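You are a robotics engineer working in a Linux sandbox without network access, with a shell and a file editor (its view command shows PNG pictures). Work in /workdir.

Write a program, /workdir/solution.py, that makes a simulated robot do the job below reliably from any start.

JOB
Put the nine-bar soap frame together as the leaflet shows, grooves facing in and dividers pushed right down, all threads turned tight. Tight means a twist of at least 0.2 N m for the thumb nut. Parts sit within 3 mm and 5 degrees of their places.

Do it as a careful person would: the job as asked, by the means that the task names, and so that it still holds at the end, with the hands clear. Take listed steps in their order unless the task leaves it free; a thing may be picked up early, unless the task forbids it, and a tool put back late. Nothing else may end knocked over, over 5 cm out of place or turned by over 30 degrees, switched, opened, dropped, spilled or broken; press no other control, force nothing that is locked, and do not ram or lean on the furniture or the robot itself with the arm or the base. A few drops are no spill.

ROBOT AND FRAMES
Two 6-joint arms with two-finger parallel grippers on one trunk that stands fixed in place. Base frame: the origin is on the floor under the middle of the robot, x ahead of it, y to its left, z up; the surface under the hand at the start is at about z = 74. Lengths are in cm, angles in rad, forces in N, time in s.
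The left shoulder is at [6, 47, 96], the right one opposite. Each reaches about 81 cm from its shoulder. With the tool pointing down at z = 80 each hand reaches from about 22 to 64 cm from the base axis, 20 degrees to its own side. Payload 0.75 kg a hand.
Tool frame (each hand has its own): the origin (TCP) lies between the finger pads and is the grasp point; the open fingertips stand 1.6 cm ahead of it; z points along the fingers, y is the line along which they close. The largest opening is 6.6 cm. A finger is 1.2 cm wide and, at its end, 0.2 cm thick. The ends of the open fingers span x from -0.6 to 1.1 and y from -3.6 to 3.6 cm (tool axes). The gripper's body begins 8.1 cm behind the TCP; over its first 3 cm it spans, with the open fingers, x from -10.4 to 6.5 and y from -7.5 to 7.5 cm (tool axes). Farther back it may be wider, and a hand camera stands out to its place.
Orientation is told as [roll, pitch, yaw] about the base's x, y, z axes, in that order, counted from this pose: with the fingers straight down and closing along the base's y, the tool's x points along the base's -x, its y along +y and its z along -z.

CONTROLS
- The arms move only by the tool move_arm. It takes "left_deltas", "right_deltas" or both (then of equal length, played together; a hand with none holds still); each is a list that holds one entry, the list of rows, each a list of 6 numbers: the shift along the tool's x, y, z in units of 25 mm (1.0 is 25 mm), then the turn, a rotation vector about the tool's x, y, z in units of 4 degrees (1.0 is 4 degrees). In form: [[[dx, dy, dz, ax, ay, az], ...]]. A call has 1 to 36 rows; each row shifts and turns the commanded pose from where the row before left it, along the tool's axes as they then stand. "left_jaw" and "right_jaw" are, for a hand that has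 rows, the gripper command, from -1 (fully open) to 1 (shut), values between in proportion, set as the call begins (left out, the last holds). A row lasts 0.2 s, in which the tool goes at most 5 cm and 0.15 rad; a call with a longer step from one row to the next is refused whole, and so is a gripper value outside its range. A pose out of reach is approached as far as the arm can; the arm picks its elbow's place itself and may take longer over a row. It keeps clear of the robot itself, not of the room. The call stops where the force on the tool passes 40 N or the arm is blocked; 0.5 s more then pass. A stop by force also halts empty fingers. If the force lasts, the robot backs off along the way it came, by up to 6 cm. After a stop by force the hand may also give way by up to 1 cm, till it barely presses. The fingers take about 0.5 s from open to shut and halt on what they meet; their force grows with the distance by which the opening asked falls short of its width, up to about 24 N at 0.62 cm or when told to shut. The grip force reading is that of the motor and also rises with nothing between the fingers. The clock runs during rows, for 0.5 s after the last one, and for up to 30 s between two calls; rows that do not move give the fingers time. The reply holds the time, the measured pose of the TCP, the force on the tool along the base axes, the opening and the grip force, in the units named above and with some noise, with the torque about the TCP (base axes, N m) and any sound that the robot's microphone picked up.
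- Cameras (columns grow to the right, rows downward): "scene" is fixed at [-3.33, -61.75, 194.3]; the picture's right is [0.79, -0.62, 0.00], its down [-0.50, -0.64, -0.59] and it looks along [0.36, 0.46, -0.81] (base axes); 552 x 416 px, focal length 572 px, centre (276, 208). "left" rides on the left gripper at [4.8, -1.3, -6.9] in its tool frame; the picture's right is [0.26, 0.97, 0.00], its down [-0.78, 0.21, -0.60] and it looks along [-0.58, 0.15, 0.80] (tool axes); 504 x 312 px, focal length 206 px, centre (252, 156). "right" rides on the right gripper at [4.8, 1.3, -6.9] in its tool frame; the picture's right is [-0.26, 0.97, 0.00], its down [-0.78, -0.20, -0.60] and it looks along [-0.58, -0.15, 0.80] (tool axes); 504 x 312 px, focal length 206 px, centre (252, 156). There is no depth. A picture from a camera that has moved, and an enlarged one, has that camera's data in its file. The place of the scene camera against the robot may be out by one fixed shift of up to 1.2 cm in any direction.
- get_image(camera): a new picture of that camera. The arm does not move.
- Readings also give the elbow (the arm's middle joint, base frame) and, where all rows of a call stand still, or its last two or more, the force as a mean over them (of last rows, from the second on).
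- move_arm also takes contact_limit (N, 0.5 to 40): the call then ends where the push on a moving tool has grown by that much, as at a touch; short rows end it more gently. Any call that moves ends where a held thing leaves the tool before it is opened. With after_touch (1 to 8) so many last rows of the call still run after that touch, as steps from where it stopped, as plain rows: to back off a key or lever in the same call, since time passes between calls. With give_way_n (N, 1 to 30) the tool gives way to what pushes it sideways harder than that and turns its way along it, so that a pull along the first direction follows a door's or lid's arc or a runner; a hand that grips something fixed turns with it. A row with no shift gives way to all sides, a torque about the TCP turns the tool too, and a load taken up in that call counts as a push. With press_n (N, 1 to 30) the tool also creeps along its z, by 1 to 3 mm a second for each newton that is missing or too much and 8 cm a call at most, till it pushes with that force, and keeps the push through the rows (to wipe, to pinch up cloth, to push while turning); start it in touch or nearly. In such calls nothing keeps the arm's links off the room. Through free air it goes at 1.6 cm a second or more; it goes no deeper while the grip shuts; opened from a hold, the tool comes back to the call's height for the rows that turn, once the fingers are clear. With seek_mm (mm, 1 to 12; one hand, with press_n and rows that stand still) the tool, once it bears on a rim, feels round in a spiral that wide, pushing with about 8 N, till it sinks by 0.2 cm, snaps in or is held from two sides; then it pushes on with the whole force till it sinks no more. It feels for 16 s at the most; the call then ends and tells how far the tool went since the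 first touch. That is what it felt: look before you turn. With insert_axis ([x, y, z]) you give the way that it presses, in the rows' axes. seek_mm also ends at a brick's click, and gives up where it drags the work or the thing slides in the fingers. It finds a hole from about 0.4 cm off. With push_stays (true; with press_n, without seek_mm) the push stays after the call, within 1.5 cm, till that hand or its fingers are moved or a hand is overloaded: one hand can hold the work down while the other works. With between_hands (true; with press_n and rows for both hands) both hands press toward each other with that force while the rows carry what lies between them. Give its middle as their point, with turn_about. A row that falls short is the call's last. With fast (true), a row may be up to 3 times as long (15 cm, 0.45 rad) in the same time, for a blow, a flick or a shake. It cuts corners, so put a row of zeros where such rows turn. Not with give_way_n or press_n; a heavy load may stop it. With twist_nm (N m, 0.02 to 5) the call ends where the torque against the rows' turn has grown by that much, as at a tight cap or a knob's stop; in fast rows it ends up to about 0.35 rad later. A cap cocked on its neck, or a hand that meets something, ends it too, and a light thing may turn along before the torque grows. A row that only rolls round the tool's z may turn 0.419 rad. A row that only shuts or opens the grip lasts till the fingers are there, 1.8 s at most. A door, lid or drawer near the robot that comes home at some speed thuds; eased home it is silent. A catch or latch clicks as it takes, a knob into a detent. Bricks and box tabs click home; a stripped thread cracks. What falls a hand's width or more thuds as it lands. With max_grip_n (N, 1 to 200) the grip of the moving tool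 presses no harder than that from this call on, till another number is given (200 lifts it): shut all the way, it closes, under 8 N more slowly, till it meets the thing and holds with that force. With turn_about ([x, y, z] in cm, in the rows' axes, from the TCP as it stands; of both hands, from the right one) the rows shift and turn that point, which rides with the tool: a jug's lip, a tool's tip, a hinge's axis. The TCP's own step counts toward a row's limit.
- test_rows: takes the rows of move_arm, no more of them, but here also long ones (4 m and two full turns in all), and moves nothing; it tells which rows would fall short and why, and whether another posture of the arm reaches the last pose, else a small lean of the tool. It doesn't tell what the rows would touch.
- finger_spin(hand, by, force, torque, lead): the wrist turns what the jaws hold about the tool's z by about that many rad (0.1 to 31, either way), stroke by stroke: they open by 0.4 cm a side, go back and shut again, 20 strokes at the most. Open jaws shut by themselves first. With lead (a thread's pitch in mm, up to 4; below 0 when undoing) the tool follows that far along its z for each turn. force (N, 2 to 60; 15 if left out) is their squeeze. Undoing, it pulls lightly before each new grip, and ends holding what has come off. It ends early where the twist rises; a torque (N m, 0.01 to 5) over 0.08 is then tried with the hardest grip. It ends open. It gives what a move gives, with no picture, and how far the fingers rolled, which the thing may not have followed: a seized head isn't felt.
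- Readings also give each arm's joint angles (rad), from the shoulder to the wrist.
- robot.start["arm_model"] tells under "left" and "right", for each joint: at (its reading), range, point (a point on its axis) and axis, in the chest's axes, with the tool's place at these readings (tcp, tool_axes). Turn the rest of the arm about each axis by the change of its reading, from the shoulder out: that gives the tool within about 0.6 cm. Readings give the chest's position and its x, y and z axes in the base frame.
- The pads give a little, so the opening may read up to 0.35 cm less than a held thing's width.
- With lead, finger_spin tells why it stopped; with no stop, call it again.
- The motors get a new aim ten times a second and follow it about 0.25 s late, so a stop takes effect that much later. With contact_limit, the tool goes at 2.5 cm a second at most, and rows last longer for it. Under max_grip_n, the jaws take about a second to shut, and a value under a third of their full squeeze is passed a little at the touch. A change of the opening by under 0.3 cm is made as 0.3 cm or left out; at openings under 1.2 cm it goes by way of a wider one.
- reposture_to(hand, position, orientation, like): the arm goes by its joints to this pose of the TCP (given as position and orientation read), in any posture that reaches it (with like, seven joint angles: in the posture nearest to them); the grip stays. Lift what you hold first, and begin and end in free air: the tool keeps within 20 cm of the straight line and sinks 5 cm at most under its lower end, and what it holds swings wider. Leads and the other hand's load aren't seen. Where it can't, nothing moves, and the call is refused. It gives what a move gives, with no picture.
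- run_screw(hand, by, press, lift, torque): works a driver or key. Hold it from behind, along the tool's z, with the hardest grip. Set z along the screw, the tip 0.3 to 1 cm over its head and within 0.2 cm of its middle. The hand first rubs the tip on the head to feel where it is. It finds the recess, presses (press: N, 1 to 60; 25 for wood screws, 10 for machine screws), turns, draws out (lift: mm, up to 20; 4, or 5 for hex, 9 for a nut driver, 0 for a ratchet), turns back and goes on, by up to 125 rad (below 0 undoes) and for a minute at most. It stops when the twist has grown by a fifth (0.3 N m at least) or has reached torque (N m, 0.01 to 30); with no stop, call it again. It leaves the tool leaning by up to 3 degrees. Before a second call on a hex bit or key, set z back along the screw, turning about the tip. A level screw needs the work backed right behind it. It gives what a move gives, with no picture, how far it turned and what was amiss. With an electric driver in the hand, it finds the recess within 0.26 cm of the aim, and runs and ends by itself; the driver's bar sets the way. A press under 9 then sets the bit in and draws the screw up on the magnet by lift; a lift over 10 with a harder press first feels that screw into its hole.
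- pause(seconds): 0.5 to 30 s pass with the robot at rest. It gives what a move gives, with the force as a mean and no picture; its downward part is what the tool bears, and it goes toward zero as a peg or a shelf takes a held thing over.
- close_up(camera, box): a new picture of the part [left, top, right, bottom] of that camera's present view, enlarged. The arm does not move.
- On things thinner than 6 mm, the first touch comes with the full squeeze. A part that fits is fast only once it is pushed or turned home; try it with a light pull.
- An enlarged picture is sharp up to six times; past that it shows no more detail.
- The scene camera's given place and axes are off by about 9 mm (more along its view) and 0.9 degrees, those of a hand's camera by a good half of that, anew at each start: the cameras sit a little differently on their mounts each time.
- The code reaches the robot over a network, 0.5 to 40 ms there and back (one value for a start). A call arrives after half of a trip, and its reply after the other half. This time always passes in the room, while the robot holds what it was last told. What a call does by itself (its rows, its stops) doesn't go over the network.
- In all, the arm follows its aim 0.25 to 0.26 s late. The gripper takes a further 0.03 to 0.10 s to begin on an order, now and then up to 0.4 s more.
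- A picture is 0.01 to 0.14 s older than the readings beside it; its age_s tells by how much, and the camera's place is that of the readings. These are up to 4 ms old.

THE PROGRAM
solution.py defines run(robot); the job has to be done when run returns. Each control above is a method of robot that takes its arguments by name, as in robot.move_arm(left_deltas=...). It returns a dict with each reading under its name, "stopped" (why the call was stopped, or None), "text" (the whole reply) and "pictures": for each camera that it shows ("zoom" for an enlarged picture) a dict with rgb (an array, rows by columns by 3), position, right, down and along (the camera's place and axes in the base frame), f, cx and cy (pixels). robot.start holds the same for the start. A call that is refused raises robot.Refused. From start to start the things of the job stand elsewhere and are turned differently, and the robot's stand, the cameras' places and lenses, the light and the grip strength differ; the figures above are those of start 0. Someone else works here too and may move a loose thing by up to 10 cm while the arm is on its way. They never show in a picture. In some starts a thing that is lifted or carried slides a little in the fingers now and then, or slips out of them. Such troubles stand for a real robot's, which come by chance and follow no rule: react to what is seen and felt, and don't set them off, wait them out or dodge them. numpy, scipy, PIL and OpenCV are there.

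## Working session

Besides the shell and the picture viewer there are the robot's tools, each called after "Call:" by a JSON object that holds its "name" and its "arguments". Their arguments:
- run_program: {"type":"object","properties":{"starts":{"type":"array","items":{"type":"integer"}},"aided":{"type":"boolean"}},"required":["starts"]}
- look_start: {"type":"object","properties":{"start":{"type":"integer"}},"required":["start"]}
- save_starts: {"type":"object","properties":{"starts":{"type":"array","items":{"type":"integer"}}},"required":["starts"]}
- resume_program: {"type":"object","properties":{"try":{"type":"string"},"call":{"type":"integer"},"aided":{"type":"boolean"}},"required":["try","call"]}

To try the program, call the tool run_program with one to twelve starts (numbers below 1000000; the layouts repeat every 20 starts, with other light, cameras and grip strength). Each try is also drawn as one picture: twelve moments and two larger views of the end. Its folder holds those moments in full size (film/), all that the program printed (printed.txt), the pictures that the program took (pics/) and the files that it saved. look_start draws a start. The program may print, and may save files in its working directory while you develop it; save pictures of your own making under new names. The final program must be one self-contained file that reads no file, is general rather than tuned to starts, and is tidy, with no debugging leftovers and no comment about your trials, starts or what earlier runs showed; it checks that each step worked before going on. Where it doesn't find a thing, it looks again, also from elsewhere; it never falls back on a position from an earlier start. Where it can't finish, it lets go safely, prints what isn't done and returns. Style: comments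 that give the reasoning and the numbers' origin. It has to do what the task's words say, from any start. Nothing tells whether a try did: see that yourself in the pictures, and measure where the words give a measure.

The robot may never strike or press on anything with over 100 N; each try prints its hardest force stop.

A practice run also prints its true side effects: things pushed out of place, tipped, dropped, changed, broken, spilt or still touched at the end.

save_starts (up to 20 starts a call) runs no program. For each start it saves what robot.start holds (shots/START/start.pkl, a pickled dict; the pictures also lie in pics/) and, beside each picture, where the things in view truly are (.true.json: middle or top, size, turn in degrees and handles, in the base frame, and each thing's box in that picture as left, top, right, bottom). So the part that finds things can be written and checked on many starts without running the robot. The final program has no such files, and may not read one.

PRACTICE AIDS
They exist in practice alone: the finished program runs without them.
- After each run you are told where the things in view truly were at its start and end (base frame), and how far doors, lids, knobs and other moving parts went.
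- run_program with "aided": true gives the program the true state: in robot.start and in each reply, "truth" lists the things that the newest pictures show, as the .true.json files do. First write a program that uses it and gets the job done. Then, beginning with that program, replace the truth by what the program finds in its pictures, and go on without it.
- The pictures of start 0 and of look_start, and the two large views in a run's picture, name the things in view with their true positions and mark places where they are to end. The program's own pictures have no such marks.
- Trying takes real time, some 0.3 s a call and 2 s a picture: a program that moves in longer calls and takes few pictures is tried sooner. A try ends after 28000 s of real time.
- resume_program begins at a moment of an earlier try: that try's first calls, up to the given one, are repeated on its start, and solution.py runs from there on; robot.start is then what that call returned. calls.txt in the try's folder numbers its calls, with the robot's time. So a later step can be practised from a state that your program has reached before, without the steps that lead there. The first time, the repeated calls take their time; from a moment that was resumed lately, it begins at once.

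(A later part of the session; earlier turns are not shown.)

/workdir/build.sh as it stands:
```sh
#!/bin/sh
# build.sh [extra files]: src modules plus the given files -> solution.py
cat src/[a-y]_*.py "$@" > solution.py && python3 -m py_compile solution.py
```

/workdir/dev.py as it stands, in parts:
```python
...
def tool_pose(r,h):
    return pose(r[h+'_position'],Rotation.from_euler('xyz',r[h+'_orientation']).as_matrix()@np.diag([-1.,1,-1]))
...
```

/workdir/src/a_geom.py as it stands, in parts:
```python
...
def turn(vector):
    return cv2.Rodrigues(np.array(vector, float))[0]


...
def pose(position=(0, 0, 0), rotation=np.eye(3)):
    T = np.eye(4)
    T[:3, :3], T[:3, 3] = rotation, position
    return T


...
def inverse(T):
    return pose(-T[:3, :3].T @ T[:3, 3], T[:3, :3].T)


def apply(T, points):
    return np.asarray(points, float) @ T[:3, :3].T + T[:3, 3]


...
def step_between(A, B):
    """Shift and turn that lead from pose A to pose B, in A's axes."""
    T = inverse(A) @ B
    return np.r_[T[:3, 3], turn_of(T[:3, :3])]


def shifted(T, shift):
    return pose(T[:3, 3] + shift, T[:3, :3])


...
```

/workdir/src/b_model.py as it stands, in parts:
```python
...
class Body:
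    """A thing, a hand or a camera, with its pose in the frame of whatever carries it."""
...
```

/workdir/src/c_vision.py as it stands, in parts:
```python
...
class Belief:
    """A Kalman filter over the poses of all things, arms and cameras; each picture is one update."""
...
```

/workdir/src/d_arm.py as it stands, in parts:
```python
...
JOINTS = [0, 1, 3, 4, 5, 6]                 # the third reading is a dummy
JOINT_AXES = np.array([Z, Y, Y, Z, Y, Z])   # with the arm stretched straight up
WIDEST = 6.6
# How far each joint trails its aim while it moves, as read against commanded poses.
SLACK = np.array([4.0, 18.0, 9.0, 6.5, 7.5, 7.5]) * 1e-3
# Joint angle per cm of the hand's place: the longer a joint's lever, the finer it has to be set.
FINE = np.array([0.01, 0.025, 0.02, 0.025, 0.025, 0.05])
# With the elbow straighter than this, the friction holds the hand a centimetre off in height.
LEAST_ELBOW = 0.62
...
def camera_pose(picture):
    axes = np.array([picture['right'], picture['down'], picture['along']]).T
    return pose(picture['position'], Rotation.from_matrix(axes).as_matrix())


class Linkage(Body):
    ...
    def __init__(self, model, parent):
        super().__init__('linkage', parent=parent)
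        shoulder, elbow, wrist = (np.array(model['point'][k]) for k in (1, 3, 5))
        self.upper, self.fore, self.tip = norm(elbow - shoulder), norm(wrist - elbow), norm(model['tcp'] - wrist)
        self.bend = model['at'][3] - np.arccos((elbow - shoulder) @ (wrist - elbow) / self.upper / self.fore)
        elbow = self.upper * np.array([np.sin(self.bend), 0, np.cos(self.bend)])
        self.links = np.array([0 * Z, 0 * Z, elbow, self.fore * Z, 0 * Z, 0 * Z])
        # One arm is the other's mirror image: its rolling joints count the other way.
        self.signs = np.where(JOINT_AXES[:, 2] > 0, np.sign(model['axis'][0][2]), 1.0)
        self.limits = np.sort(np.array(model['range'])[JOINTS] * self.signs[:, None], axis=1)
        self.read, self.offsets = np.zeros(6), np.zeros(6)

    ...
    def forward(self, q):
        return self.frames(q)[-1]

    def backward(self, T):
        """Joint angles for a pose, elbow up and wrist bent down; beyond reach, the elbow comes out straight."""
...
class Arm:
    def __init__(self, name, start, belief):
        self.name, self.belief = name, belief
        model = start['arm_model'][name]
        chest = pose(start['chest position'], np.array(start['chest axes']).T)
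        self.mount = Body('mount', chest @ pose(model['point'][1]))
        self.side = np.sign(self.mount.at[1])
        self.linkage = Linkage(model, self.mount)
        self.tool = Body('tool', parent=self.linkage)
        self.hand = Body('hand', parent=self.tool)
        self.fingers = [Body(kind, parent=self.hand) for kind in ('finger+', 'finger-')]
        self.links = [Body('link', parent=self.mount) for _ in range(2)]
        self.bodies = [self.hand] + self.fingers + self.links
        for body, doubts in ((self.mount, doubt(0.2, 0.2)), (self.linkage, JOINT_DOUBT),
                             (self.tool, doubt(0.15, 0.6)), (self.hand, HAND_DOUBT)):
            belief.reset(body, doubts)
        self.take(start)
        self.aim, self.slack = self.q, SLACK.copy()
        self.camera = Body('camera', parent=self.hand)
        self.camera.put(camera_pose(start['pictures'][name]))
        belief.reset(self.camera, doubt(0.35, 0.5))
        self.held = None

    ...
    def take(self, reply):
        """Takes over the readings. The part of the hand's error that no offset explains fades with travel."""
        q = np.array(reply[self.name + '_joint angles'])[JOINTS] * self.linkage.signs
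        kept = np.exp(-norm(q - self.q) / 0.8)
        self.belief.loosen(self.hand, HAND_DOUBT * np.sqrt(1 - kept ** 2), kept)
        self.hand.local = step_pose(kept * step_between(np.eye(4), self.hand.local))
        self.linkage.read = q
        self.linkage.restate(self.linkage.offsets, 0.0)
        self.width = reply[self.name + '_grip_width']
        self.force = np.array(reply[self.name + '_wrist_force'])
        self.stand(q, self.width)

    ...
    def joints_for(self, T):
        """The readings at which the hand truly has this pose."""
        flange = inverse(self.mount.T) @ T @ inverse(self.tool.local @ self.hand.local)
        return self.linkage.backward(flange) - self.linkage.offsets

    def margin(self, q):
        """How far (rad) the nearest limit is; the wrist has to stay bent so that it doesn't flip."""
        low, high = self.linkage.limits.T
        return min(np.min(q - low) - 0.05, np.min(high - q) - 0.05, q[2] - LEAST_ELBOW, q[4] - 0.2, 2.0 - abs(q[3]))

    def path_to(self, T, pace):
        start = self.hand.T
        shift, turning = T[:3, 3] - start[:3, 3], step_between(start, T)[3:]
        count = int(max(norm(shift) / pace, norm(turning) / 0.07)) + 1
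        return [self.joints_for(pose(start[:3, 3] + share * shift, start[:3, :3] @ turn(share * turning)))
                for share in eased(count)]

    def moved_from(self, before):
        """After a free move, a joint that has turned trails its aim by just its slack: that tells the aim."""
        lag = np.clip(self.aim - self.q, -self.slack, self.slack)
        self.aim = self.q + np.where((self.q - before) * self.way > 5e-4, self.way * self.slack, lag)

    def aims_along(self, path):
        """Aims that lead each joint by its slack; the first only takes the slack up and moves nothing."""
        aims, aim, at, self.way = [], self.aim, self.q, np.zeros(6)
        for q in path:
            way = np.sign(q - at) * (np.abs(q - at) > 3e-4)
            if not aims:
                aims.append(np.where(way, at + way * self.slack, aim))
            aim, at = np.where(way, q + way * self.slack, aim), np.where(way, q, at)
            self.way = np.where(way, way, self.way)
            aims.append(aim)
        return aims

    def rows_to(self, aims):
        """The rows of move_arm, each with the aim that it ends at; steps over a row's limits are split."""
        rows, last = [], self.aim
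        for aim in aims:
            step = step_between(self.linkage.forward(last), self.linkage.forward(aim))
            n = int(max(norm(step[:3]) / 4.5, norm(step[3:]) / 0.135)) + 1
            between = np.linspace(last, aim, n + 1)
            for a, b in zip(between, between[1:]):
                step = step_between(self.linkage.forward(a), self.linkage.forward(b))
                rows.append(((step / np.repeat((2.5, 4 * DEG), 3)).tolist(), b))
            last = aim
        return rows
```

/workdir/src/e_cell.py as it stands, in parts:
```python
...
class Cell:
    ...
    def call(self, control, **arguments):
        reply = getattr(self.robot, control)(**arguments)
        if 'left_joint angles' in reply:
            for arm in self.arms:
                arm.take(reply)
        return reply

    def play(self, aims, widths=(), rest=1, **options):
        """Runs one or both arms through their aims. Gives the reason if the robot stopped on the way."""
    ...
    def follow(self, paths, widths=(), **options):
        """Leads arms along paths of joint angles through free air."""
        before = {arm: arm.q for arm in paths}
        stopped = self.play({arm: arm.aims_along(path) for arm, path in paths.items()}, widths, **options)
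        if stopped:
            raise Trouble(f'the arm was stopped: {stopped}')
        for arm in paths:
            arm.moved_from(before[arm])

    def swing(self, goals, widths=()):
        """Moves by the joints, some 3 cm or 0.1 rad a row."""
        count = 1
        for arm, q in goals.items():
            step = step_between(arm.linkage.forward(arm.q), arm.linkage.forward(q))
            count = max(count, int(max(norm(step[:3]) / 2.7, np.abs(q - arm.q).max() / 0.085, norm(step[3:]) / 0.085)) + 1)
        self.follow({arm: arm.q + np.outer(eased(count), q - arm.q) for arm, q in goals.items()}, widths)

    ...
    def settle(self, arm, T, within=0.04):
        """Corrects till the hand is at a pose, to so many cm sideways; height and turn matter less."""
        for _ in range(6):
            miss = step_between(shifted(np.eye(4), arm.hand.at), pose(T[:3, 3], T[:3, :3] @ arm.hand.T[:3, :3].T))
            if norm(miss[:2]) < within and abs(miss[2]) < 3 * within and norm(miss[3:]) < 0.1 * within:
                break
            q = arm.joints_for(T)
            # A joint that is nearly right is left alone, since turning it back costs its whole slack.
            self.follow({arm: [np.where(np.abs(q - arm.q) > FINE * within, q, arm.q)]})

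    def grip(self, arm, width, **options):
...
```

```bash
cd /workdir && python3 - <<'E'
s=open('/workdir/src/d_arm.py').read()
s=s.replace("""        q = np.array(reply[self.name + '_joint angles'])[JOINTS] * self.linkage.signs
""","""        # The pose is read more finely than the joint angles are.
        axes = Rotation.from_euler('xyz', reply[self.name + '_orientation']).as_matrix() @ DOWN
        q = self.linkage.backward(inverse(self.shoulder) @ pose(reply[self.name + '_position'], axes))
""").replace("""        self.mount = Body('mount', chest @ pose(model['point'][1]))
""","""        self.shoulder = chest @ pose(model['point'][1])
        self.mount = Body('mount', self.shoulder)
""").replace("WIDEST = 6.6\n","WIDEST = 6.6\nDOWN = np.diag([-1.0, 1.0, -1.0])           # the tool's axes where the orientation reads zero\n")
s=s.replace("""        self.signs = np.where(JOINT_AXES[:, 2] > 0, np.sign(model['axis'][0][2]), 1.0)
        self.limits = np.sort(np.array(model['range'])[JOINTS] * self.signs[:, None], axis=1)
""","""        signs = np.where(JOINT_AXES[:, 2] > 0, np.sign(model['axis'][0][2]), 1.0)
        self.limits = np.sort(np.array(model['range'])[JOINTS] * signs[:, None], axis=1)
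""")
open('/workdir/src/d_arm.py','w').write(s)
E
cat > exp.py <<'E'

import pickle
def tool(x,y,z,yaw=0,pitch=0,roll=0):
    return pose((x,y,z),turn(Z*yaw)@turn(Y*pitch)@turn(X*roll)@np.diag([-1.,1,-1]))
def run(robot):
    c=Cell(robot);log=[]
    c.swing({a:a.joints_for(tool(42,a.side*15,92,0.3)) for a in c.arms})
    L,R=c.arms
    def rec(tag,r=None): log.append((tag,[(a.aim.copy(),a.q.copy(),a.force.copy()) for a in c.arms]))
    def step(tag,dl,dr,n=1,rest=0):
        c.play({a:[a.aim+np.array(d)*1e-3*(k+1)/n for k in range(n)] for a,d in((L,dl),(R,dr))},rest=rest);rec(tag)
    one=np.ones(6);e=np.eye(6)
    step('big',60*one,60*one,6)
    for k in range(6): c.call('pause',seconds=.5 if k<4 else 3);rec('pause')
    for k in range(14): step('dn',-3*one,-3*(e[1]+e[3]))
    for k in range(3): c.call('pause',seconds=1);rec('pause')
    for k in range(14): step('up',3*one,3*(e[1]+e[3]))
    for k in range(3): c.call('pause',seconds=1);rec('pause')
    for s in(-1,1,-1,1):
        step('jump',s*np.array([10,42,22,16,18,18]),s*42*e[1])
        for k in range(3): c.call('pause',seconds=.5);rec('pause')
    pickle.dump(log,open('log.pkl','wb'))
E
./build.sh exp.py; cat > t1.py <<'E'
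exec(open('dev.py').read())
L=pickle.load(open(sys.argv[1]+'/log.pkl','rb'))
np.set_printoptions(precision=1,formatter={'float':lambda x:'%5.1f'%x})
z=L[0][1]
for tag,d in L: print(tag[:2],*[f'{(a-z[i][0])[[1,2,4]]*1e3} {(q-z[i][0])*1e3} {f}' for i,(a,q,f) in enumerate(d)])
E
```

```text
(no output)
```

Call:
{"name": "run_program", "arguments": {"starts": [2]}}

```text
start 2: the program ran to its end; ended at 61 s after 58 calls; force stops 0; side effects: none; picture: runs/012_start2/film.png
truly, at the start (base frame, cm): frame base middle [49.9, -1.2, 78.4], turned -84.0 degrees; frame side middle [54.6, 29.7, 77.1], turned -88.0 degrees; frame side middle [59.0, 29.9, 77.1], turned -88.0 degrees; frame end middle [53.8, -27.5, 77.1], turned -90.0 degrees; frame end middle [58.2, -27.5, 77.1], turned -90.0 degrees; long divider middle [47.0, 29.4, 76.9], turned -88.0 degrees; long divider middle [50.6, 29.5, 76.9], turned -88.0 degrees; cross divider middle [46.2, -27.5, 76.9], turned -90.0 degrees; cross divider middle [49.8, -27.5, 76.9], turned -90.0 degrees; clamp bar middle [42.8, 29.2, 76.2], turned -88.0 degrees; clamp bar middle [38.8, 29.1, 76.2], turned -88.0 degrees; thumb nut middle [43.1, -44.2, 74.8], turned -24.0 degrees; thumb nut middle [39.7, -25.1, 75.6], turned 90.0 degrees; thumb nut middle [39.7, -29.9, 75.6], turned 90.0 degrees; thumb nut middle [32.1, -14.2, 74.8], turned 106.0 degrees; short parts rack middle [48.2, -27.5, 75.1], turned -90.0 degrees
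truly, at the end (base frame, cm): frame base middle [49.9, -1.2, 78.4], turned -84.0 degrees; frame side middle [54.6, 29.7, 77.1], turned -88.0 degrees; frame side middle [59.0, 29.9, 77.1], turned -88.0 degrees; frame end middle [53.8, -27.5, 77.1], turned -90.0 degrees; frame end middle [58.2, -27.5, 77.1], turned -90.0 degrees; long divider middle [47.0, 29.4, 76.9], turned -88.0 degrees; long divider middle [50.6, 29.5, 76.9], turned -88.0 degrees; cross divider middle [46.2, -27.5, 76.9], turned -90.0 degrees; cross divider middle [49.8, -27.5, 76.9], turned -90.0 degrees; clamp bar middle [42.8, 29.2, 76.2], turned -88.0 degrees; clamp bar middle [38.8, 29.1, 76.2], turned -88.0 degrees; thumb nut middle [43.1, -44.2, 74.8], turned -24.0 degrees; thumb nut middle [39.7, -25.1, 75.6], turned 90.0 degrees; thumb nut middle [39.7, -29.9, 75.6], turned 90.0 degrees; thumb nut middle [32.1, -14.2, 74.8], turned 106.0 degrees; long parts rack middle [49.0, 29.5, 75.1], turned -88.0 degrees
```

```bash
cd /workdir && python3 t1.py runs/012_start2 | tr -d '[]'
```

```text
bi   0.0   0.0   0.0  -0.8 -17.7 -13.3 -19.4   4.8  -0.9   1.0  -0.1   2.6   0.0   0.0   0.0   1.0 -20.0 -13.2 -13.3   1.0   9.7   1.4   0.9   1.1
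pa   0.0   0.0   0.0  -0.9 -16.2 -12.5 -14.4   5.4  -0.6   0.9  -0.4   1.2   0.0   0.0   0.0   2.0 -18.0 -13.8 -13.4   3.0  10.6   0.0   0.5   2.3
pa   0.0   0.0   0.0  -0.9 -15.2 -12.9 -14.3   7.0  -1.5  -0.6  -0.4   1.6   0.0   0.0   0.0   2.1 -18.3 -12.2 -13.4   1.7  10.6   0.4   0.2   2.1
pa   0.0   0.0   0.0  -1.0 -15.6 -11.5 -14.3   5.9  -1.6  -0.4   0.3   2.2   0.0   0.0   0.0   2.0 -17.7 -12.2 -12.5   2.9  10.2   0.2  -1.4   0.9
pa   0.0   0.0   0.0  -1.7 -14.7 -11.3 -13.0   6.5  -1.6  -0.4   0.9   1.3   0.0   0.0   0.0   1.6 -17.7 -11.5 -12.5   2.3   9.8   0.5  -0.3   1.5
pa   0.0   0.0   0.0  -1.1 -14.4  -9.5 -13.9   6.3  -0.6  -1.5   0.1   0.9   0.0   0.0   0.0   2.9 -17.7  -8.0 -13.6   0.5  11.0   0.2  -0.7   0.8
pa   0.0   0.0   0.0  -0.7 -12.5  -9.6 -14.3   7.2   0.1  -1.5   1.0   1.0   0.0   0.0   0.0   3.2 -14.7 -10.9 -13.4   4.9  11.2  -0.3  -1.2   1.0
dn  -3.0  -3.0  -3.0  -1.5 -12.5  -9.7 -13.6   9.1  -2.8  -3.9   2.1   0.9  -3.0   0.0   0.0   2.9 -15.3  -9.5 -12.6   5.9  10.5  -0.5  -0.1   0.4
dn  -6.0  -6.0  -6.0  -3.0 -12.3 -10.6 -12.9   8.0  -4.7  -3.0   3.3  -0.5  -6.0   0.0   0.0   3.3 -15.0  -9.1 -12.9   6.6  10.9  -1.1  -1.0  -0.4
dn  -9.0  -9.0  -9.0  -6.0 -12.4 -10.6 -16.6  -0.4  -4.3  -0.2   1.4   0.0  -9.0   0.0   0.0   3.0 -16.0  -8.5 -16.6   8.7  11.4   0.1  -1.1  -0.8
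dn -12.0 -12.0 -12.0  -9.9 -13.1 -11.4 -19.4  -2.8 -15.6  -2.0   2.2  -0.2 -12.0   0.0   0.0   2.8 -16.1  -8.2 -17.5   9.0  11.4   1.3   1.2  -0.1
dn -15.0 -15.0 -15.0 -11.4 -13.3 -17.5 -24.0  -4.4 -14.9  -4.7   4.9  -0.6 -15.0   0.0   0.0   2.3 -14.5 -10.0 -20.9   7.5  11.8   2.6   3.5   0.2
dn -18.0 -18.0 -18.0 -15.0 -11.9 -22.9 -26.2  -2.8 -16.8  -4.6   3.5  -1.3 -18.0   0.0   0.0   2.4 -15.1  -8.8 -26.2   7.1   9.1   3.6   4.2   0.5
dn -21.0 -21.0 -21.0 -20.3 -13.7 -23.9 -28.0  -7.7 -23.2  -1.9   1.3  -0.6 -21.0   0.0   0.0   2.8 -14.6  -9.5 -28.1   8.4   8.9   1.8   1.9  -1.1
dn -24.0 -24.0 -24.0 -20.6 -12.5 -25.9 -32.8 -12.1 -21.2  -1.7   2.3  -2.1 -24.0   0.0   0.0   2.7 -15.4  -8.4 -28.1   8.1   8.7   1.2   2.0  -1.3
dn -27.0 -27.0 -27.0 -22.7 -13.6 -30.6 -35.6 -13.2 -23.8  -2.4   2.5  -2.4 -27.0   0.0   0.0   1.7 -16.8  -1.4 -32.1   2.2   7.5   5.4   6.1  -1.5
dn -30.0 -30.0 -30.0 -27.7 -13.4 -32.3 -37.0 -21.8 -27.0  -1.8   1.9  -2.3 -30.0   0.0   0.0   1.9 -16.7  -2.3 -35.5   3.6   7.5   2.0   3.1  -3.1
dn -33.0 -33.0 -33.0 -28.9 -13.8 -40.3 -41.6 -21.7 -34.0   1.3   0.0  -1.8 -33.0   0.0   0.0   2.2 -17.2  -2.1 -40.9   6.5   8.9   2.4   2.0  -2.7
dn -36.0 -36.0 -36.0 -31.7 -14.1 -40.5 -43.7 -23.8 -36.2  -2.0   1.7  -3.3 -36.0   0.0   0.0   2.7 -19.5  -2.7 -44.0   1.9   8.6   4.2   5.2  -1.0
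dn -39.0 -39.0 -39.0 -35.1 -14.7 -40.5 -47.3 -31.7 -37.0   2.4  -0.9  -3.1 -39.0   0.0   0.0   2.6 -22.8  -1.7 -44.6   1.1   8.9   2.6   2.7  -2.7
dn -42.0 -42.0 -42.0 -38.7 -16.2 -40.7 -48.6 -31.7 -38.2   1.7  -1.5  -2.8 -42.0   0.0   0.0   2.6 -23.3  -1.5 -45.0   5.0   8.9   1.1   1.0  -3.8
pa -42.0 -42.0 -42.0 -38.6 -15.7 -43.9 -50.3 -31.5 -37.6   1.7  -1.0  -2.0 -42.0   0.0   0.0   2.6 -23.9  -2.4 -45.5   5.6   9.1   2.2   3.3  -3.1
pa -42.0 -42.0 -42.0 -38.7 -17.7 -43.1 -49.8 -33.1 -38.1   2.9  -1.8  -1.8 -42.0   0.0   0.0   1.3 -24.8  -2.9 -43.9   6.2   7.5   2.0   2.5  -3.5
pa -42.0 -42.0 -42.0 -39.2 -18.1 -45.3 -49.8 -30.5 -38.5   2.3  -1.0  -2.2 -42.0   0.0   0.0   1.6 -26.3  -2.0 -44.8   5.0   8.1   2.1   2.9  -1.8
up -39.0 -39.0 -39.0 -38.8 -18.7 -44.7 -50.8 -32.5 -44.9   1.5  -1.6  -1.7 -39.0   0.0   0.0   1.4 -26.1  -3.6 -44.8   6.3   8.0   3.0   2.8  -1.2
up -36.0 -36.0 -36.0 -38.2 -18.9 -44.4 -47.4 -27.7 -45.2   0.5  -1.1  -2.3 -36.0   0.0   0.0   1.6 -25.5  -4.9 -44.8   7.1   8.2   4.5   3.0  -1.2
up -33.0 -33.0 -33.0 -35.2 -19.7 -41.3 -45.5 -29.2 -34.8   3.6  -3.2  -1.1 -33.0   0.0   0.0   2.0 -26.1  -4.3 -44.3   3.5   8.7   2.5   1.8  -1.8
up -30.0 -30.0 -30.0 -32.6 -19.2 -39.2 -41.5 -21.2 -32.9   2.0  -1.8   0.3 -30.0   0.0   0.0   2.5 -27.2  -3.2 -41.0   5.2   8.3  -1.2  -0.7  -1.0
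up -27.0 -27.0 -27.0 -28.2 -19.5 -38.3 -38.2 -17.7 -30.3  -1.5  -0.1  -1.1 -27.0   0.0   0.0   2.2 -27.4  -3.3 -40.2   5.0   7.9   1.3   0.8  -0.5
up -24.0 -24.0 -24.0 -24.8 -18.9 -36.1 -37.2 -16.2 -27.1   1.4  -1.2  -0.5 -24.0   0.0   0.0   2.3 -26.3  -5.3 -37.0   6.7   9.2   2.2   3.1  -0.9
up -21.0 -21.0 -21.0 -23.5 -18.0 -32.6 -32.9 -14.8 -26.9   2.9  -2.8  -0.1 -21.0   0.0   0.0   2.8 -27.6  -2.7 -34.6   5.3   9.1  -1.8  -0.7  -0.4
up -18.0 -18.0 -18.0 -17.5 -19.5 -26.9 -34.0 -16.7 -20.4   3.3  -2.5   1.2 -18.0   0.0   0.0   2.5 -27.0  -3.8 -32.8   9.5   8.2  -0.1   0.4   0.5
up -15.0 -15.0 -15.0 -15.7 -18.2 -26.3 -31.6 -11.7 -21.0   3.1  -2.0   1.0 -15.0   0.0   0.0   2.6 -27.6  -2.5 -30.8   5.5   8.9   0.3   0.2   0.5
up -12.0 -12.0 -12.0 -13.1 -19.7 -15.2 -26.5 -13.1 -12.8   0.7  -1.2   0.6 -12.0   0.0   0.0   1.9 -27.9  -1.7 -23.9   4.9   7.7   0.1  -0.2   0.3
up  -9.0  -9.0  -9.0  -9.8 -19.6 -13.4 -21.7 -12.1 -13.0   2.4  -2.5   0.5  -9.0   0.0   0.0   3.0 -28.5  -0.1 -24.4   0.7   7.9   1.8   1.9   1.7
up  -6.0  -6.0  -6.0  -6.6 -17.8 -15.5 -20.3  -5.3 -10.6   0.3  -0.4   1.3  -6.0   0.0   0.0   2.7 -28.4   1.1 -19.9   2.9   8.4  -1.6  -2.5   1.1
up  -3.0  -3.0  -3.0  -5.4 -17.2 -12.8 -16.6  -0.0 -11.0   0.4   0.0   2.5  -3.0   0.0   0.0   2.4 -24.1  -1.1 -19.8   5.3   7.8  -2.8  -4.0   1.2
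up   0.0   0.0   0.0  -3.0 -17.3  -6.1 -13.0   1.0  -9.5  -0.4  -0.4   2.0   0.0   0.0   0.0   2.7 -17.9  -3.2 -13.3   8.1   8.1  -3.2  -2.9   1.0
pa   0.0   0.0   0.0  -2.2 -17.1  -4.4 -11.5   0.6  -8.2   0.1   1.3   1.5   0.0   0.0   0.0   2.5 -17.3  -3.4 -11.5   6.9   7.6  -1.3  -0.8   0.9
pa   0.0   0.0   0.0  -1.6 -15.6  -5.5 -12.1   3.0  -8.1  -1.2   1.2   0.1   0.0   0.0   0.0   2.4 -17.3  -3.2 -11.1   6.4   9.3  -1.4  -0.6   0.8
pa   0.0   0.0   0.0  -1.8 -16.3  -3.6 -12.1   1.8  -8.4  -1.6  -0.3   1.7   0.0   0.0   0.0   2.2 -16.8  -3.3 -11.2   6.1   9.1  -1.2  -0.7   0.7
ju -42.0 -22.0 -18.0  -8.4 -16.8 -26.5 -22.3  -4.3 -19.2   0.5   0.0  -2.6 -42.0   0.0   0.0   1.3 -22.2  -0.8  -9.6   2.4   6.2   4.6   3.3  -1.8
pa -42.0 -22.0 -18.0  -9.2 -16.2 -30.5 -21.4  -2.7 -20.3  -0.9   1.0  -3.8 -42.0   0.0   0.0   2.2 -27.0  -0.2  -9.5   2.1   7.5   1.7   0.8  -2.9
pa -42.0 -22.0 -18.0  -9.3 -17.3 -30.8 -21.7  -3.6 -20.4  -0.6   0.8  -2.7 -42.0   0.0   0.0   2.3 -26.9  -1.9  -9.5   3.7   7.8   1.4   1.0  -2.8
pa -42.0 -22.0 -18.0  -8.6 -17.8 -31.8 -22.6  -3.8 -18.4  -0.4   0.6  -1.9 -42.0   0.0   0.0   2.5 -25.9  -4.0  -9.5   4.8   8.0   1.3   1.2  -3.4
ju   0.0   0.0   0.0  -2.4 -12.4 -22.0 -13.8   7.6  -8.5   0.0  -1.0   2.1   0.0   0.0   0.0   1.5 -21.8  -3.9  -8.2   3.3   6.3  -2.6  -2.8   1.2
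pa   0.0   0.0   0.0  -2.7 -12.4 -18.9 -12.9   8.8  -7.8   1.7  -1.5   1.8   0.0   0.0   0.0   1.6 -20.0  -3.8  -9.1   4.1   6.5  -1.7  -2.5   1.0
pa   0.0   0.0   0.0  -2.9 -11.5 -16.6 -11.7   7.3  -8.4  -0.9   0.6   1.0   0.0   0.0   0.0   1.5 -20.1  -3.3  -9.1   3.7   6.3  -2.3  -1.3   0.9
pa   0.0   0.0   0.0  -2.1 -10.9 -16.9 -13.4   8.1  -7.9  -1.4   1.3   0.7   0.0   0.0   0.0   1.5 -19.9  -3.2  -9.1   3.4   6.3  -2.4  -1.5   0.9
ju -42.0 -22.0 -18.0  -9.1 -12.8 -23.6 -21.7  -6.7 -20.0  -1.1   1.3  -2.5 -42.0   0.0   0.0   1.5 -20.5  -3.7  -9.1   4.5   6.4   2.5   2.5  -3.5
pa -42.0 -22.0 -18.0  -9.3 -11.8 -27.3 -22.4  -4.8 -20.0   0.7   0.7  -2.4 -42.0   0.0   0.0   1.1 -21.7  -3.0  -9.2   5.0   6.0  -0.1   1.2  -3.1
pa -42.0 -22.0 -18.0  -9.6 -13.8 -26.0 -22.3  -7.8 -19.5   1.4   0.9  -4.0 -42.0   0.0   0.0   1.1 -21.8  -4.3  -9.2   6.4   6.1   0.6   1.7  -3.0
pa -42.0 -22.0 -18.0  -9.1 -13.9 -27.4 -23.0  -7.1 -19.8   2.0  -1.3  -2.0 -42.0   0.0   0.0   1.7 -22.4  -5.2  -9.6   7.0   7.0   1.1   1.3  -2.9
ju   0.0   0.0   0.0  -4.7 -13.7 -11.4 -13.7   5.4  -9.6  -0.3  -0.1   1.6   0.0   0.0   0.0   1.4 -22.1  -1.6  -8.7   0.5   6.2   0.7   1.9   1.9
pa   0.0   0.0   0.0  -4.3 -13.0 -12.1 -13.7   9.1  -9.8   0.1   0.6   0.7   0.0   0.0   0.0   1.4 -22.1  -0.3  -8.7  -0.9   6.1   1.0   1.2   1.4
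pa   0.0   0.0   0.0  -4.6 -12.2 -12.4 -12.6  10.3 -10.3  -0.5  -1.1   0.9   0.0   0.0   0.0   1.2 -22.6   1.0  -8.7  -1.7   5.9   1.8   1.1   2.3
pa   0.0   0.0   0.0  -3.7 -11.8 -12.3 -14.0  10.8  -8.9  -1.0   0.6   0.8   0.0   0.0   0.0   0.8 -21.6   0.2  -7.8  -0.1   5.3   0.6   0.5   2.5
```

```bash
cd /workdir && cat > t2b.py <<'E'
exec(open('dev.py').read())
L=pickle.load(open('runs/012_start2/log.pkl','rb'))
r0=pickle.load(open('shots/2/start.pkl','rb'));B=Belief();A=[Arm(h,r0,B) for h in('left','right')]
np.set_printoptions(precision=1,formatter={'float':lambda x:'%5.1f'%x})
z=L[0][1]
for tag,d in L[:7]+L[20:24]+L[37:49]:
    o=[]
    for i,(a,q,f) in enumerate(d):
        s=step_between(A[i].linkage.forward(z[i][1]),A[i].linkage.forward(q));o.append(f'{s[:3]*10} {s[3:]*1e3} |')
    print(tag[:2],*o)
lg=pickle.load(open('runs/010_start10/log.pkl','rb'))
e=[]
for tag,c,r in lg:
    for i,h in enumerate(('left','right')):
        a=A[i];a.take(r);q=np.array(r[h+'_joint angles'])[JOINTS]*(np.where(JOINT_AXES[:,2]>0,-1,1) if i==0 else 1)
        s=step_between(a.linkage.forward(q),a.linkage.forward(a.q));e.append(np.r_[(a.q-q)*1e3,s[:3]*10,s[3:]*1e3])
print(np.std(e,0))
print(lg[3][2]['text'])
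E
python3 t2b.py | tr -d '[]'
```

```text
bi   0.0   0.0   0.0   0.0   0.0   0.0 |   0.0   0.0   0.0   0.0   0.0   0.0 |
pa  -0.5   0.8   0.9  -5.1  -2.3   1.6 |   0.4   0.2   0.8   2.0   3.0  -0.1 |
pa  -0.4   1.0   1.3  -7.1  -1.2   0.8 |   0.6   0.2   1.1   2.0   3.0  -0.1 |
pa  -0.3   1.1   1.5  -7.1  -1.2   0.8 |   0.9   0.1   1.4   2.0   5.0  -0.1 |
pa  -0.1   1.1   1.9  -9.1  -1.3   1.8 |   0.8  -0.1   1.6   2.0   5.0  -0.1 |
pa   0.1   1.5   2.6 -10.1   0.6   2.1 |   1.5  -0.1   2.6   4.0   6.0  -0.2 |
pa   0.2   1.7   3.5 -12.1   2.6   2.5 |   1.7  -0.0   3.2   6.0  10.0  -0.3 |
dn  10.2 -25.0  -8.6  65.3 -17.1  -7.4 |   0.8  -6.8   1.9  33.6  -3.4  -8.7 |
pa  10.0 -25.8  -9.4  68.3 -17.2  -7.4 |   0.7  -6.8   1.3  33.6  -4.4  -8.7 |
pa   9.9 -25.8 -10.1  70.3 -19.1  -7.7 |   0.6  -7.0   0.7  31.6  -4.4  -8.7 |
pa  10.0 -25.9 -10.9  70.3 -19.1  -7.7 |   0.5  -7.0   0.3  31.6  -6.4  -8.6 |
up   0.5   1.0   2.2  -6.7  -3.2  -4.6 |   3.9  -1.5   3.9   9.4  16.9  -2.5 |
pa   0.3   1.6   2.8  -8.8  -3.4  -3.6 |   3.7  -1.1   4.1   7.4  16.9  -2.5 |
pa   0.3   1.9   3.2 -10.7  -1.3  -4.3 |   3.7  -1.1   4.2   7.0  17.0  -0.5 |
pa   0.5   2.0   3.4 -10.7  -1.3  -4.3 |   3.6  -1.1   4.4   7.0  17.0  -0.5 |
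ju   0.0  -6.6  -3.7  18.6 -11.2 -11.9 |   3.5  -1.1   2.6   2.4  11.9  -2.3 |
pa  -0.3  -7.3  -4.6  19.6 -13.2 -12.3 |   3.8  -0.7   0.6   0.4   7.9  -2.2 |
pa  -0.4  -7.5  -5.2  21.6 -14.2 -12.4 |   3.7  -0.5   0.2   0.4   7.9  -2.2 |
pa  -0.7  -7.6  -5.7  23.5 -14.4 -11.4 |   3.5  -0.3   0.0   0.4   7.9  -2.2 |
ju  -1.3  -1.2  -0.2  -2.8  -5.2  -5.0 |   3.1  -0.4   1.9   0.4  10.9  -2.2 |
pa  -0.7  -0.3   0.7  -6.8  -3.4  -3.6 |   3.2  -0.7   2.7   2.4  12.9  -2.3 |
pa  -0.6  -0.0   1.8  -8.8  -3.4  -3.6 |   3.2  -0.7   2.9   2.4  12.9  -2.3 |
pa  -0.6   0.1   2.0  -8.7  -1.3  -4.3 |   3.2  -0.7   3.0   2.4  12.9  -2.3 |
  0.7   0.8   1.1   1.1   1.1   1.5   0.3   0.3   0.3   1.0   1.1   1.4
t: 7.6
left_position: 40.92, 34.88, 88.33
left_orientation: -0.005, 0.133, -1.188
left_wrist_force: 7.4, -2.5, -1.9
left_ft_torque: -0.03, -0.19, -0.02
left_grip_width: 6.59
left_grasp_force: 0.0
left_joint angles: 0.384, 0.25, 0.0, 1.864, -0.101, 1.127, -0.756
left_elbow: 18.2, 42.1, 123.59
right_position: 51.69, -23.94, 90.86
right_orientation: -0.15, 0.161, -1.044
right_wrist_force: -9.7, -4.7, -1.4
right_ft_torque: 0.0, -0.17, -0.03
right_grip_width: 6.59
right_grasp_force: 0.1
right_joint angles: 0.414, 0.744, 0.0, 0.953, 0.141, 1.614, 1.436
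right_elbow: 28.61, -37.11, 114.11
left joints allow a turn about the tool's z of: 2.269, -3.84
right joints allow a turn about the tool's z of: 1.571, -4.363
chest position: -0.0, -0.01, 96.0
chest axes: 1.0, 0.0, 0.0, 0.0, 1.0, 0.0, 0.0, 0.0, 1.0
```

```bash
cd /workdir && python3 - <<'E'
s=open('/workdir/src/d_arm.py').read()
a=s.index("        # The pose is read more finely");b=s.index("        kept = np.exp")
s=s[:a]+'''        # The TCP's place is read more finely than the joint angles give it, its orientation less so.
        T = self.linkage.forward(np.array(reply[self.name + '_joint angles'])[JOINTS] * self.linkage.signs)
        T[:3, 3] = apply(inverse(self.shoulder), reply[self.name + '_position'])
        q = self.linkage.backward(T)
'''+s[b:]
s=s.replace("        signs = np.where","        self.signs = np.where").replace("[JOINTS] * signs[:, None]","[JOINTS] * self.signs[:, None]")
a=s.index("    def moved_from");b=s.index("    def rows_to")
s=s[:a]+'''    def aims_along(self, path):
        """Aims that lead each moving joint by its slack.

        The first only takes the slack up. The last gives it back, as a joint left under tension creeps on.
        """
        aims, at = [], self.q
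        lead = np.zeros(6)
        for q in path:
            way = np.clip((q - at) / STILL, -1, 1)
            lead = np.where(np.abs(way) > 0.5, np.sign(way) * SLACK, lead + way * (SLACK - way * lead))
            aims += [q + lead] if aims else [at + lead, q + lead]
            at = q
        return aims + [aims[-1], at]

'''+s[b:]
s=s.replace("self.aim, self.slack = self.q, SLACK.copy()","self.aim = self.q")
s=s.replace("SLACK = np.array([4.0, 18.0, 9.0, 6.5, 7.5, 7.5]) * 1e-3","SLACK = np.array([2.5, 19.0, 6.0, 2.5, 3.5, 3.5]) * 1e-3")
a=s.index("# Joint angle per cm");b=s.index("# With the elbow straighter")
s=s[:a]+"STILL = 0.25 * SLACK      # a joint that is to move less than this gets only a part of its lead\n"+s[b:]
s=s.replace("""            way = np.clip((q - at) / STILL, -1, 1)
            lead = np.where(np.abs(way) > 0.5, np.sign(way) * SLACK, lead + way * (SLACK - way * lead))
""","""            way = np.clip((q - at) / STILL, -1, 1)
            lead = lead + way * SLACK - np.abs(way) * lead
""")
open('/workdir/src/d_arm.py','w').write(s)
s=open('/workdir/src/e_cell.py').read()
s=s.replace('''        before = {arm: arm.q for arm in paths}
        stopped = self.play({arm: arm.aims_along(path) for arm, path in paths.items()}, widths, **options)
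''','''        stopped = self.play({arm: arm.aims_along(path) for arm, path in paths.items()}, widths, 0, **options)
''').replace('''            arm.moved_from(before[arm])
''','''            # The robot's own aim can't be read. Where the arm comes to rest tells what it must be.
            arm.aim = arm.aim + 0.6 * (arm.q - arm.aim)
''').replace('''            q = arm.joints_for(T)
            # A joint that is nearly right is left alone, since turning it back costs its whole slack.
            self.follow({arm: [np.where(np.abs(q - arm.q) > FINE * within, q, arm.q)]})
''','''            self.follow({arm: [arm.joints_for(T)]})
''')
open('/workdir/src/e_cell.py','w').write(s)
E
cat > exp.py <<'E'

import pickle
def tool(x,y,z,yaw=0,pitch=0,roll=0):
    return pose((x,y,z),turn(Z*yaw)@turn(Y*pitch)@turn(X*roll)@np.diag([-1.,1,-1]))
def run(robot):
    c=Cell(robot);rng=np.random.default_rng(0);log=[]
    A=c.arms
    def go(tag,Ts,f):
        b=[(a.q.copy(),a.aim.copy()) for a in A];f()
        for a,T,bb in zip(A,Ts,b):log.append((tag,a.name,*bb,a.aim.copy(),a.q.copy(),a.joints_for(T),T[:3,3]-a.hand.at))
    for it in range(5):
        Ts=[]
        for arm in A:
            while True:
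                T=tool(rng.uniform(38,56),arm.side*rng.uniform(14,30),90,rng.uniform(-1.6,1.6),rng.uniform(-.2,.2),rng.uniform(-.2,.2))
                if .4>arm.margin(arm.joints_for(shifted(T,-6*Z)))>0 and arm.margin(arm.joints_for(T))>0:break
            Ts.append(T)
        go('swing',Ts,lambda:c.swing({a:a.joints_for(T) for a,T in zip(A,Ts)}))
        for j in range(3):
            Ts=[shifted(T,(0,0,-3) if j==0 else rng.normal(size=3)*(.2,.2,.1)-(0,0,.5)) for T in Ts]
            go('line',Ts,lambda:c.follow({a:a.path_to(T,1.) for a,T in zip(A,Ts)}))
            for k in range(3):go(f'fine{k}',Ts,lambda:c.follow({a:[a.joints_for(T)] for a,T in zip(A,Ts)}))
            go('pause',Ts,lambda:c.call('pause',seconds=3))
    pickle.dump(log,open('log.pkl','wb'))
E
./build.sh exp.py; cat > t1.py <<'E'
exec(open('dev.py').read())
L=pickle.load(open(sorted(glob.glob('runs/*'))[-1]+'/log.pkl','rb'))
np.set_printoptions(precision=1,formatter={'float':lambda x:'%5.1f'%x})
for tag in('swing','line','fine0','fine1','fine2','pause'):
    o=[l for l in L if l[0]==tag]
    e=np.array([l[7] for l in o])*10;eq=np.array([l[6]-l[5] for l in o])*1e3;w=np.array([l[6]-l[2] for l in o])*1e3
    print(tag,'rms mm',np.sqrt((e**2).mean(0)),'max',abs(e).max(0),'joint rms',np.sqrt((eq**2).mean(0)),'short by',(eq*np.sign(w)).mean(0))
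E
```

```text
(no output)
```

Call:
{"name": "run_program", "arguments": {"starts": [2]}}

```text
start 2: the program ran to its end; ended at 162 s after 80 calls; force stops 0; side effects: none; picture: runs/013_start2/film.png
truly, at the start (base frame, cm): frame base middle [49.9, -1.2, 78.4], turned -84.0 degrees; frame side middle [54.6, 29.7, 77.1], turned -88.0 degrees; frame side middle [59.0, 29.9, 77.1], turned -88.0 degrees; frame end middle [53.8, -27.5, 77.1], turned -90.0 degrees; frame end middle [58.2, -27.5, 77.1], turned -90.0 degrees; long divider middle [47.0, 29.4, 76.9], turned -88.0 degrees; long divider middle [50.6, 29.5, 76.9], turned -88.0 degrees; cross divider middle [46.2, -27.5, 76.9], turned -90.0 degrees; cross divider middle [49.8, -27.5, 76.9], turned -90.0 degrees; clamp bar middle [42.8, 29.2, 76.2], turned -88.0 degrees; clamp bar middle [38.8, 29.1, 76.2], turned -88.0 degrees; thumb nut middle [43.1, -44.2, 74.8], turned -24.0 degrees; thumb nut middle [39.7, -25.1, 75.6], turned 90.0 degrees; thumb nut middle [39.7, -29.9, 75.6], turned 90.0 degrees; thumb nut middle [32.1, -14.2, 74.8], turned 106.0 degrees; short parts rack middle [48.2, -27.5, 75.1], turned -90.0 degrees
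truly, at the end (base frame, cm): frame base middle [49.9, -1.2, 78.4], turned -84.0 degrees; frame side middle [54.6, 29.7, 77.1], turned -88.0 degrees; frame side middle [59.0, 29.9, 77.1], turned -88.0 degrees; frame end middle [53.8, -27.5, 77.1], turned -90.0 degrees; frame end middle [58.2, -27.5, 77.1], turned -90.0 degrees; long divider middle [47.0, 29.4, 76.9], turned -88.0 degrees; long divider middle [50.6, 29.5, 76.9], turned -88.0 degrees; cross divider middle [46.2, -27.5, 76.9], turned -90.0 degrees; cross divider middle [49.8, -27.5, 76.9], turned -90.0 degrees; clamp bar middle [42.8, 29.2, 76.2], turned -88.0 degrees; clamp bar middle [38.8, 29.1, 76.2], turned -88.0 degrees; thumb nut middle [43.1, -44.2, 74.8], turned -24.0 degrees; thumb nut middle [39.7, -25.1, 75.6], turned 90.0 degrees; thumb nut middle [39.7, -29.9, 75.6], turned 90.0 degrees; thumb nut middle [32.1, -14.2, 74.8], turned 106.0 degrees; short parts rack middle [48.2, -27.5, 75.1], turned -90.0 degrees
```

```bash
cd /workdir && python3 t1.py
```

```text
swing rms mm [  0.6   1.2   3.5] max [  1.4   2.4   7.5] joint rms [  2.3   8.2   6.9   5.8   4.9   3.5] short by [ -1.3  -0.9  -3.6  -1.7   0.5   1.8]
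line rms mm [  0.8   0.5   3.0] max [  1.8   1.2   7.2] joint rms [  1.2   6.3   5.6   2.2   4.7   3.4] short by [ -0.1   3.4   1.1   0.3   0.2   0.1]
fine0 rms mm [  0.6   0.6   1.8] max [  1.8   2.0   3.4] joint rms [  0.9   3.3   4.7   1.7   5.3   2.5] short by [  0.0   1.4  -0.1  -0.6  -0.8  -0.9]
fine1 rms mm [  0.7   0.5   2.1] max [  2.0   0.9   4.3] joint rms [  0.7   2.7   4.1   1.5   3.8   2.3] short by [ -0.1   1.6  -2.0  -0.3  -1.0  -0.1]
fine2 rms mm [  0.7   0.5   1.5] max [  1.6   1.1   3.6] joint rms [  0.7   2.5   4.8   1.9   4.0   2.7] short by [ -0.0   1.9  -1.7  -0.6  -1.0  -1.1]
pause rms mm [  0.6   0.5   1.4] max [  1.3   0.9   3.7] joint rms [  0.9   2.4   4.0   2.1   3.7   2.7] short by [  0.4   1.9   2.5   1.4   2.3   2.1]
```

```bash
cd /workdir && cat >> t1.py <<'E'
r0=pickle.load(open('shots/2/start.pkl','rb'));a=Arm('left',r0,Belief())
for l in [l for l in L if l[1]=='left'][:34]:
    s=step_between(a.linkage.forward(l[5]),a.linkage.forward(l[6]))
    print(l[0][:5].ljust(5),'%.2f'%l[5][2],(l[6]-l[5])*1e3,l[7]*10,s[3:]*1e3)
E
python3 t1.py | tail -34 | tr -d '[]'
```

```text
swing 0.69   0.7 -11.4  12.1  10.3  -6.6  -3.0   0.7   2.4   2.8   1.8 -11.6  -5.2
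line  0.77  -2.7  -5.7   3.7   6.8   1.2  -0.6  -0.5   0.2   2.2  -1.7  -7.1   1.6
fine0 0.76  -1.4  -5.0  11.6   1.9 -12.5  -0.2   0.1  -0.4  -0.8   4.8  -4.1   1.3
fine1 0.78  -1.1  -5.1  -0.0  -0.1  -0.8  -0.0   0.3  -0.8   2.7   5.5  -2.2   0.9
fine2 0.77  -0.2  -5.6   6.0  -0.3  -4.2  -3.1  -0.1  -0.1   1.3   3.7  -1.2  -2.9
pause 0.77  -0.4  -6.7   8.1  -0.3  -5.2  -3.3  -0.3  -0.1   1.3   3.7  -1.2  -2.9
line  0.80   0.7  -8.9  -3.7   1.3   6.8  -2.2   0.6   0.4   6.0   4.9  -3.2  -3.4
fine0 0.81   0.9   1.7 -12.5  -2.6  12.1   5.0   0.3  -0.2   2.8  -0.2   3.1   3.7
fine1 0.80   0.8   4.7  -1.3  -0.6  -4.2   3.0   0.7  -0.0  -2.3   0.9   0.5   2.4
fine2 0.79  -0.8   2.1   2.6   4.3   2.5   0.5  -1.0   1.0  -1.7  -8.3  -1.5   1.3
pause 0.79  -0.9   0.8   6.0   4.2  -1.5   0.4  -0.9   0.9  -2.0  -6.5  -2.2   1.3
line  0.77   0.3   9.1  -4.1  -0.7  -1.7  -4.3   0.4  -0.2  -3.9  -2.8   1.9  -4.3
fine0 0.77   0.3   1.2  -1.0  -0.7   3.1  -0.2  -0.4   0.2  -0.3  -2.8   1.9  -0.5
fine1 0.77   0.5   0.5   4.6  -0.7  -1.9   2.9  -0.6   0.4  -1.6  -2.8   1.9   2.7
fine2 0.77   0.7   0.9   0.7  -0.7  -3.3   1.1   0.5   0.0  -0.8   1.9   0.1   0.5
pause 0.77   0.3   1.5   4.8  -0.7  -5.0   0.8  -0.2   0.1  -2.3  -0.9   1.2   0.8
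swing 0.95  -3.4 -12.1  -3.3   2.2   3.3  -0.7   0.3  -1.6   7.5   7.5  -9.3   4.3
line  1.01   0.9  10.0  -5.2   1.1   0.4  -3.4   0.7   0.5  -3.9  -4.6   2.5  -4.5
fine0 1.00   0.8  -3.4   4.6  -0.9  -3.0   2.4  -0.1   0.4   0.5   1.9  -0.6   1.3
fine1 1.01   0.1  -4.3  -5.3  -0.9   6.7  -1.3   0.4  -0.3   3.9   2.8  -1.1  -0.7
fine2 1.01   0.0  -4.0  -1.6   1.1  -0.3  -1.2   0.9  -0.1   2.6   3.7  -4.6  -0.6
pause 1.01  -1.0  -4.1   1.2   3.0  -1.0  -2.1   0.3  -0.0   1.8   0.9  -4.7  -0.3
line  0.99  -0.7   1.8   7.5   1.2  -5.4   0.1  -1.0   0.3  -3.2  -3.8   1.6   0.2
fine0 0.99  -0.5   1.2  -0.1   1.2  -4.3   0.3   0.7  -0.3  -0.7   1.5  -2.9   1.0
fine1 0.99   0.4   0.5   2.9  -0.8   0.6  -1.8  -0.8   0.4  -1.1  -2.5   3.2  -2.6
fine2 0.99   0.6   2.2   0.0  -0.8  -3.2   3.3   0.5  -0.0  -1.2   1.3  -0.2   2.4
pause 1.00   0.2   3.5  -0.1  -0.8  -2.4   2.9   0.2  -0.1  -1.9  -0.2   1.1   2.2
line  0.99   1.0   5.3  -5.2  -0.9   5.6   2.0  -0.1   0.4  -1.4  -3.7   4.4   0.8
fine0 0.99  -1.2  -0.8  -2.3   1.1  -0.2  -2.3   0.5  -0.7   1.1   1.7  -2.9  -0.6
fine1 0.98  -0.4  -2.6   0.8  -0.9   5.5  -0.3  -1.1   0.0   1.2  -2.2   3.1   0.0
fine2 0.98  -0.2  -0.8   0.3   3.1  -3.8  -0.1   0.9   0.2   0.3   1.2  -5.1   0.7
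pause 0.98   0.3  -0.2   2.2   3.1  -3.2   0.3   0.4   0.7  -0.6  -1.1  -3.2   0.4
swing 1.04   1.7   0.1  -9.4  -7.4   7.8   3.2   0.4  -1.0   2.7   5.9   5.2   2.5
line  1.07   0.9   0.9   8.2  -3.9  -2.4   1.2  -1.7   0.6  -2.5  -2.7   7.3  -0.1
```

```bash
cd /workdir && cat > t2b.py <<'E'
exec(open('dev.py').read())
r0=pickle.load(open('shots/10/start.pkl','rb'));B=Belief();A={h:Arm(h,r0,B) for h in('left','right')}
pics=pickle.load(open('runs/010_start10/pics.pkl','rb'))
print({k:v for k,v in pics[0][3].items() if k!='rgb'})
for h in A:
    a=A[h];E=[]
    for tag,cam,box,p,r,tr in pics:
        if cam!=h:continue
        a.take(r);C=camera_pose(p);qj=np.array(r[h+'_joint angles'])[JOINTS]*a.linkage.signs
        Tc=C@inverse(a.camera.local);To=tool_pose(r,h);Tj=a.shoulder@a.linkage.forward(qj)
        E.append(np.r_[step_between(Tc,To),step_between(Tc,Tj),step_between(To,Tj)]*np.tile([10,10,10,1e3,1e3,1e3],3))
    print(np.std(E,0).round(2))
pics=pickle.load(open('runs/007_start6/pics.pkl','rb'));last={}
for tag,cam,box,p,r,tr in pics[:14]:
    C=camera_pose(p)
    if cam in last:print(tag,cam,step_between(last[cam],C)*[10,10,10,1e3,1e3,1e3])
    last[cam]=C
E
python3 t2b.py
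```

```text
{'position': array([39.98, 35.4 , 93.41]), 'right': array([-0.028,  0.984,  0.175]), 'down': array([ 0.7  , -0.106,  0.706]), 'along': array([ 0.713,  0.142, -0.686]), 'f': 205.9, 'cx': 252.0, 'cy': 156.0, 'age_s': 0.078}
[0.17 0.18 0.15 0.77 0.78 0.66 0.32 0.26 0.25 0.87 1.07 0.94 0.32 0.28 0.29 1.   1.15 1.28]
[0.33 0.33 0.17 0.68 0.91 0.64 0.37 0.37 0.37 0.85 1.04 0.82 0.31 0.29 0.37 0.95 1.06 1.  ]
v0 left [0. 0. 0. 0. 0. 0.]
v0 left [0. 0. 0. 0. 0. 0.]
v0 left [ 0.     0.     0.    -0.     0.028 -0.039]
v0 left [0. 0. 0. 0. 0. 0.]
v0 left [ 0.     0.     0.     0.008 -0.    -0.048]
v0 left [0.097 0.02  0.016 0.    0.    0.   ]
v0 right [0. 0. 0. 0. 0. 0.]
v0 right [ 0.     0.     0.    -0.01  -0.048 -0.   ]
v0 right [0. 0. 0. 0. 0. 0.]
v0 right [0. 0. 0. 0. 0. 0.]
v0 right [0. 0. 0. 0. 0. 0.]
v0 right [0. 0. 0. 0. 0. 0.]
```

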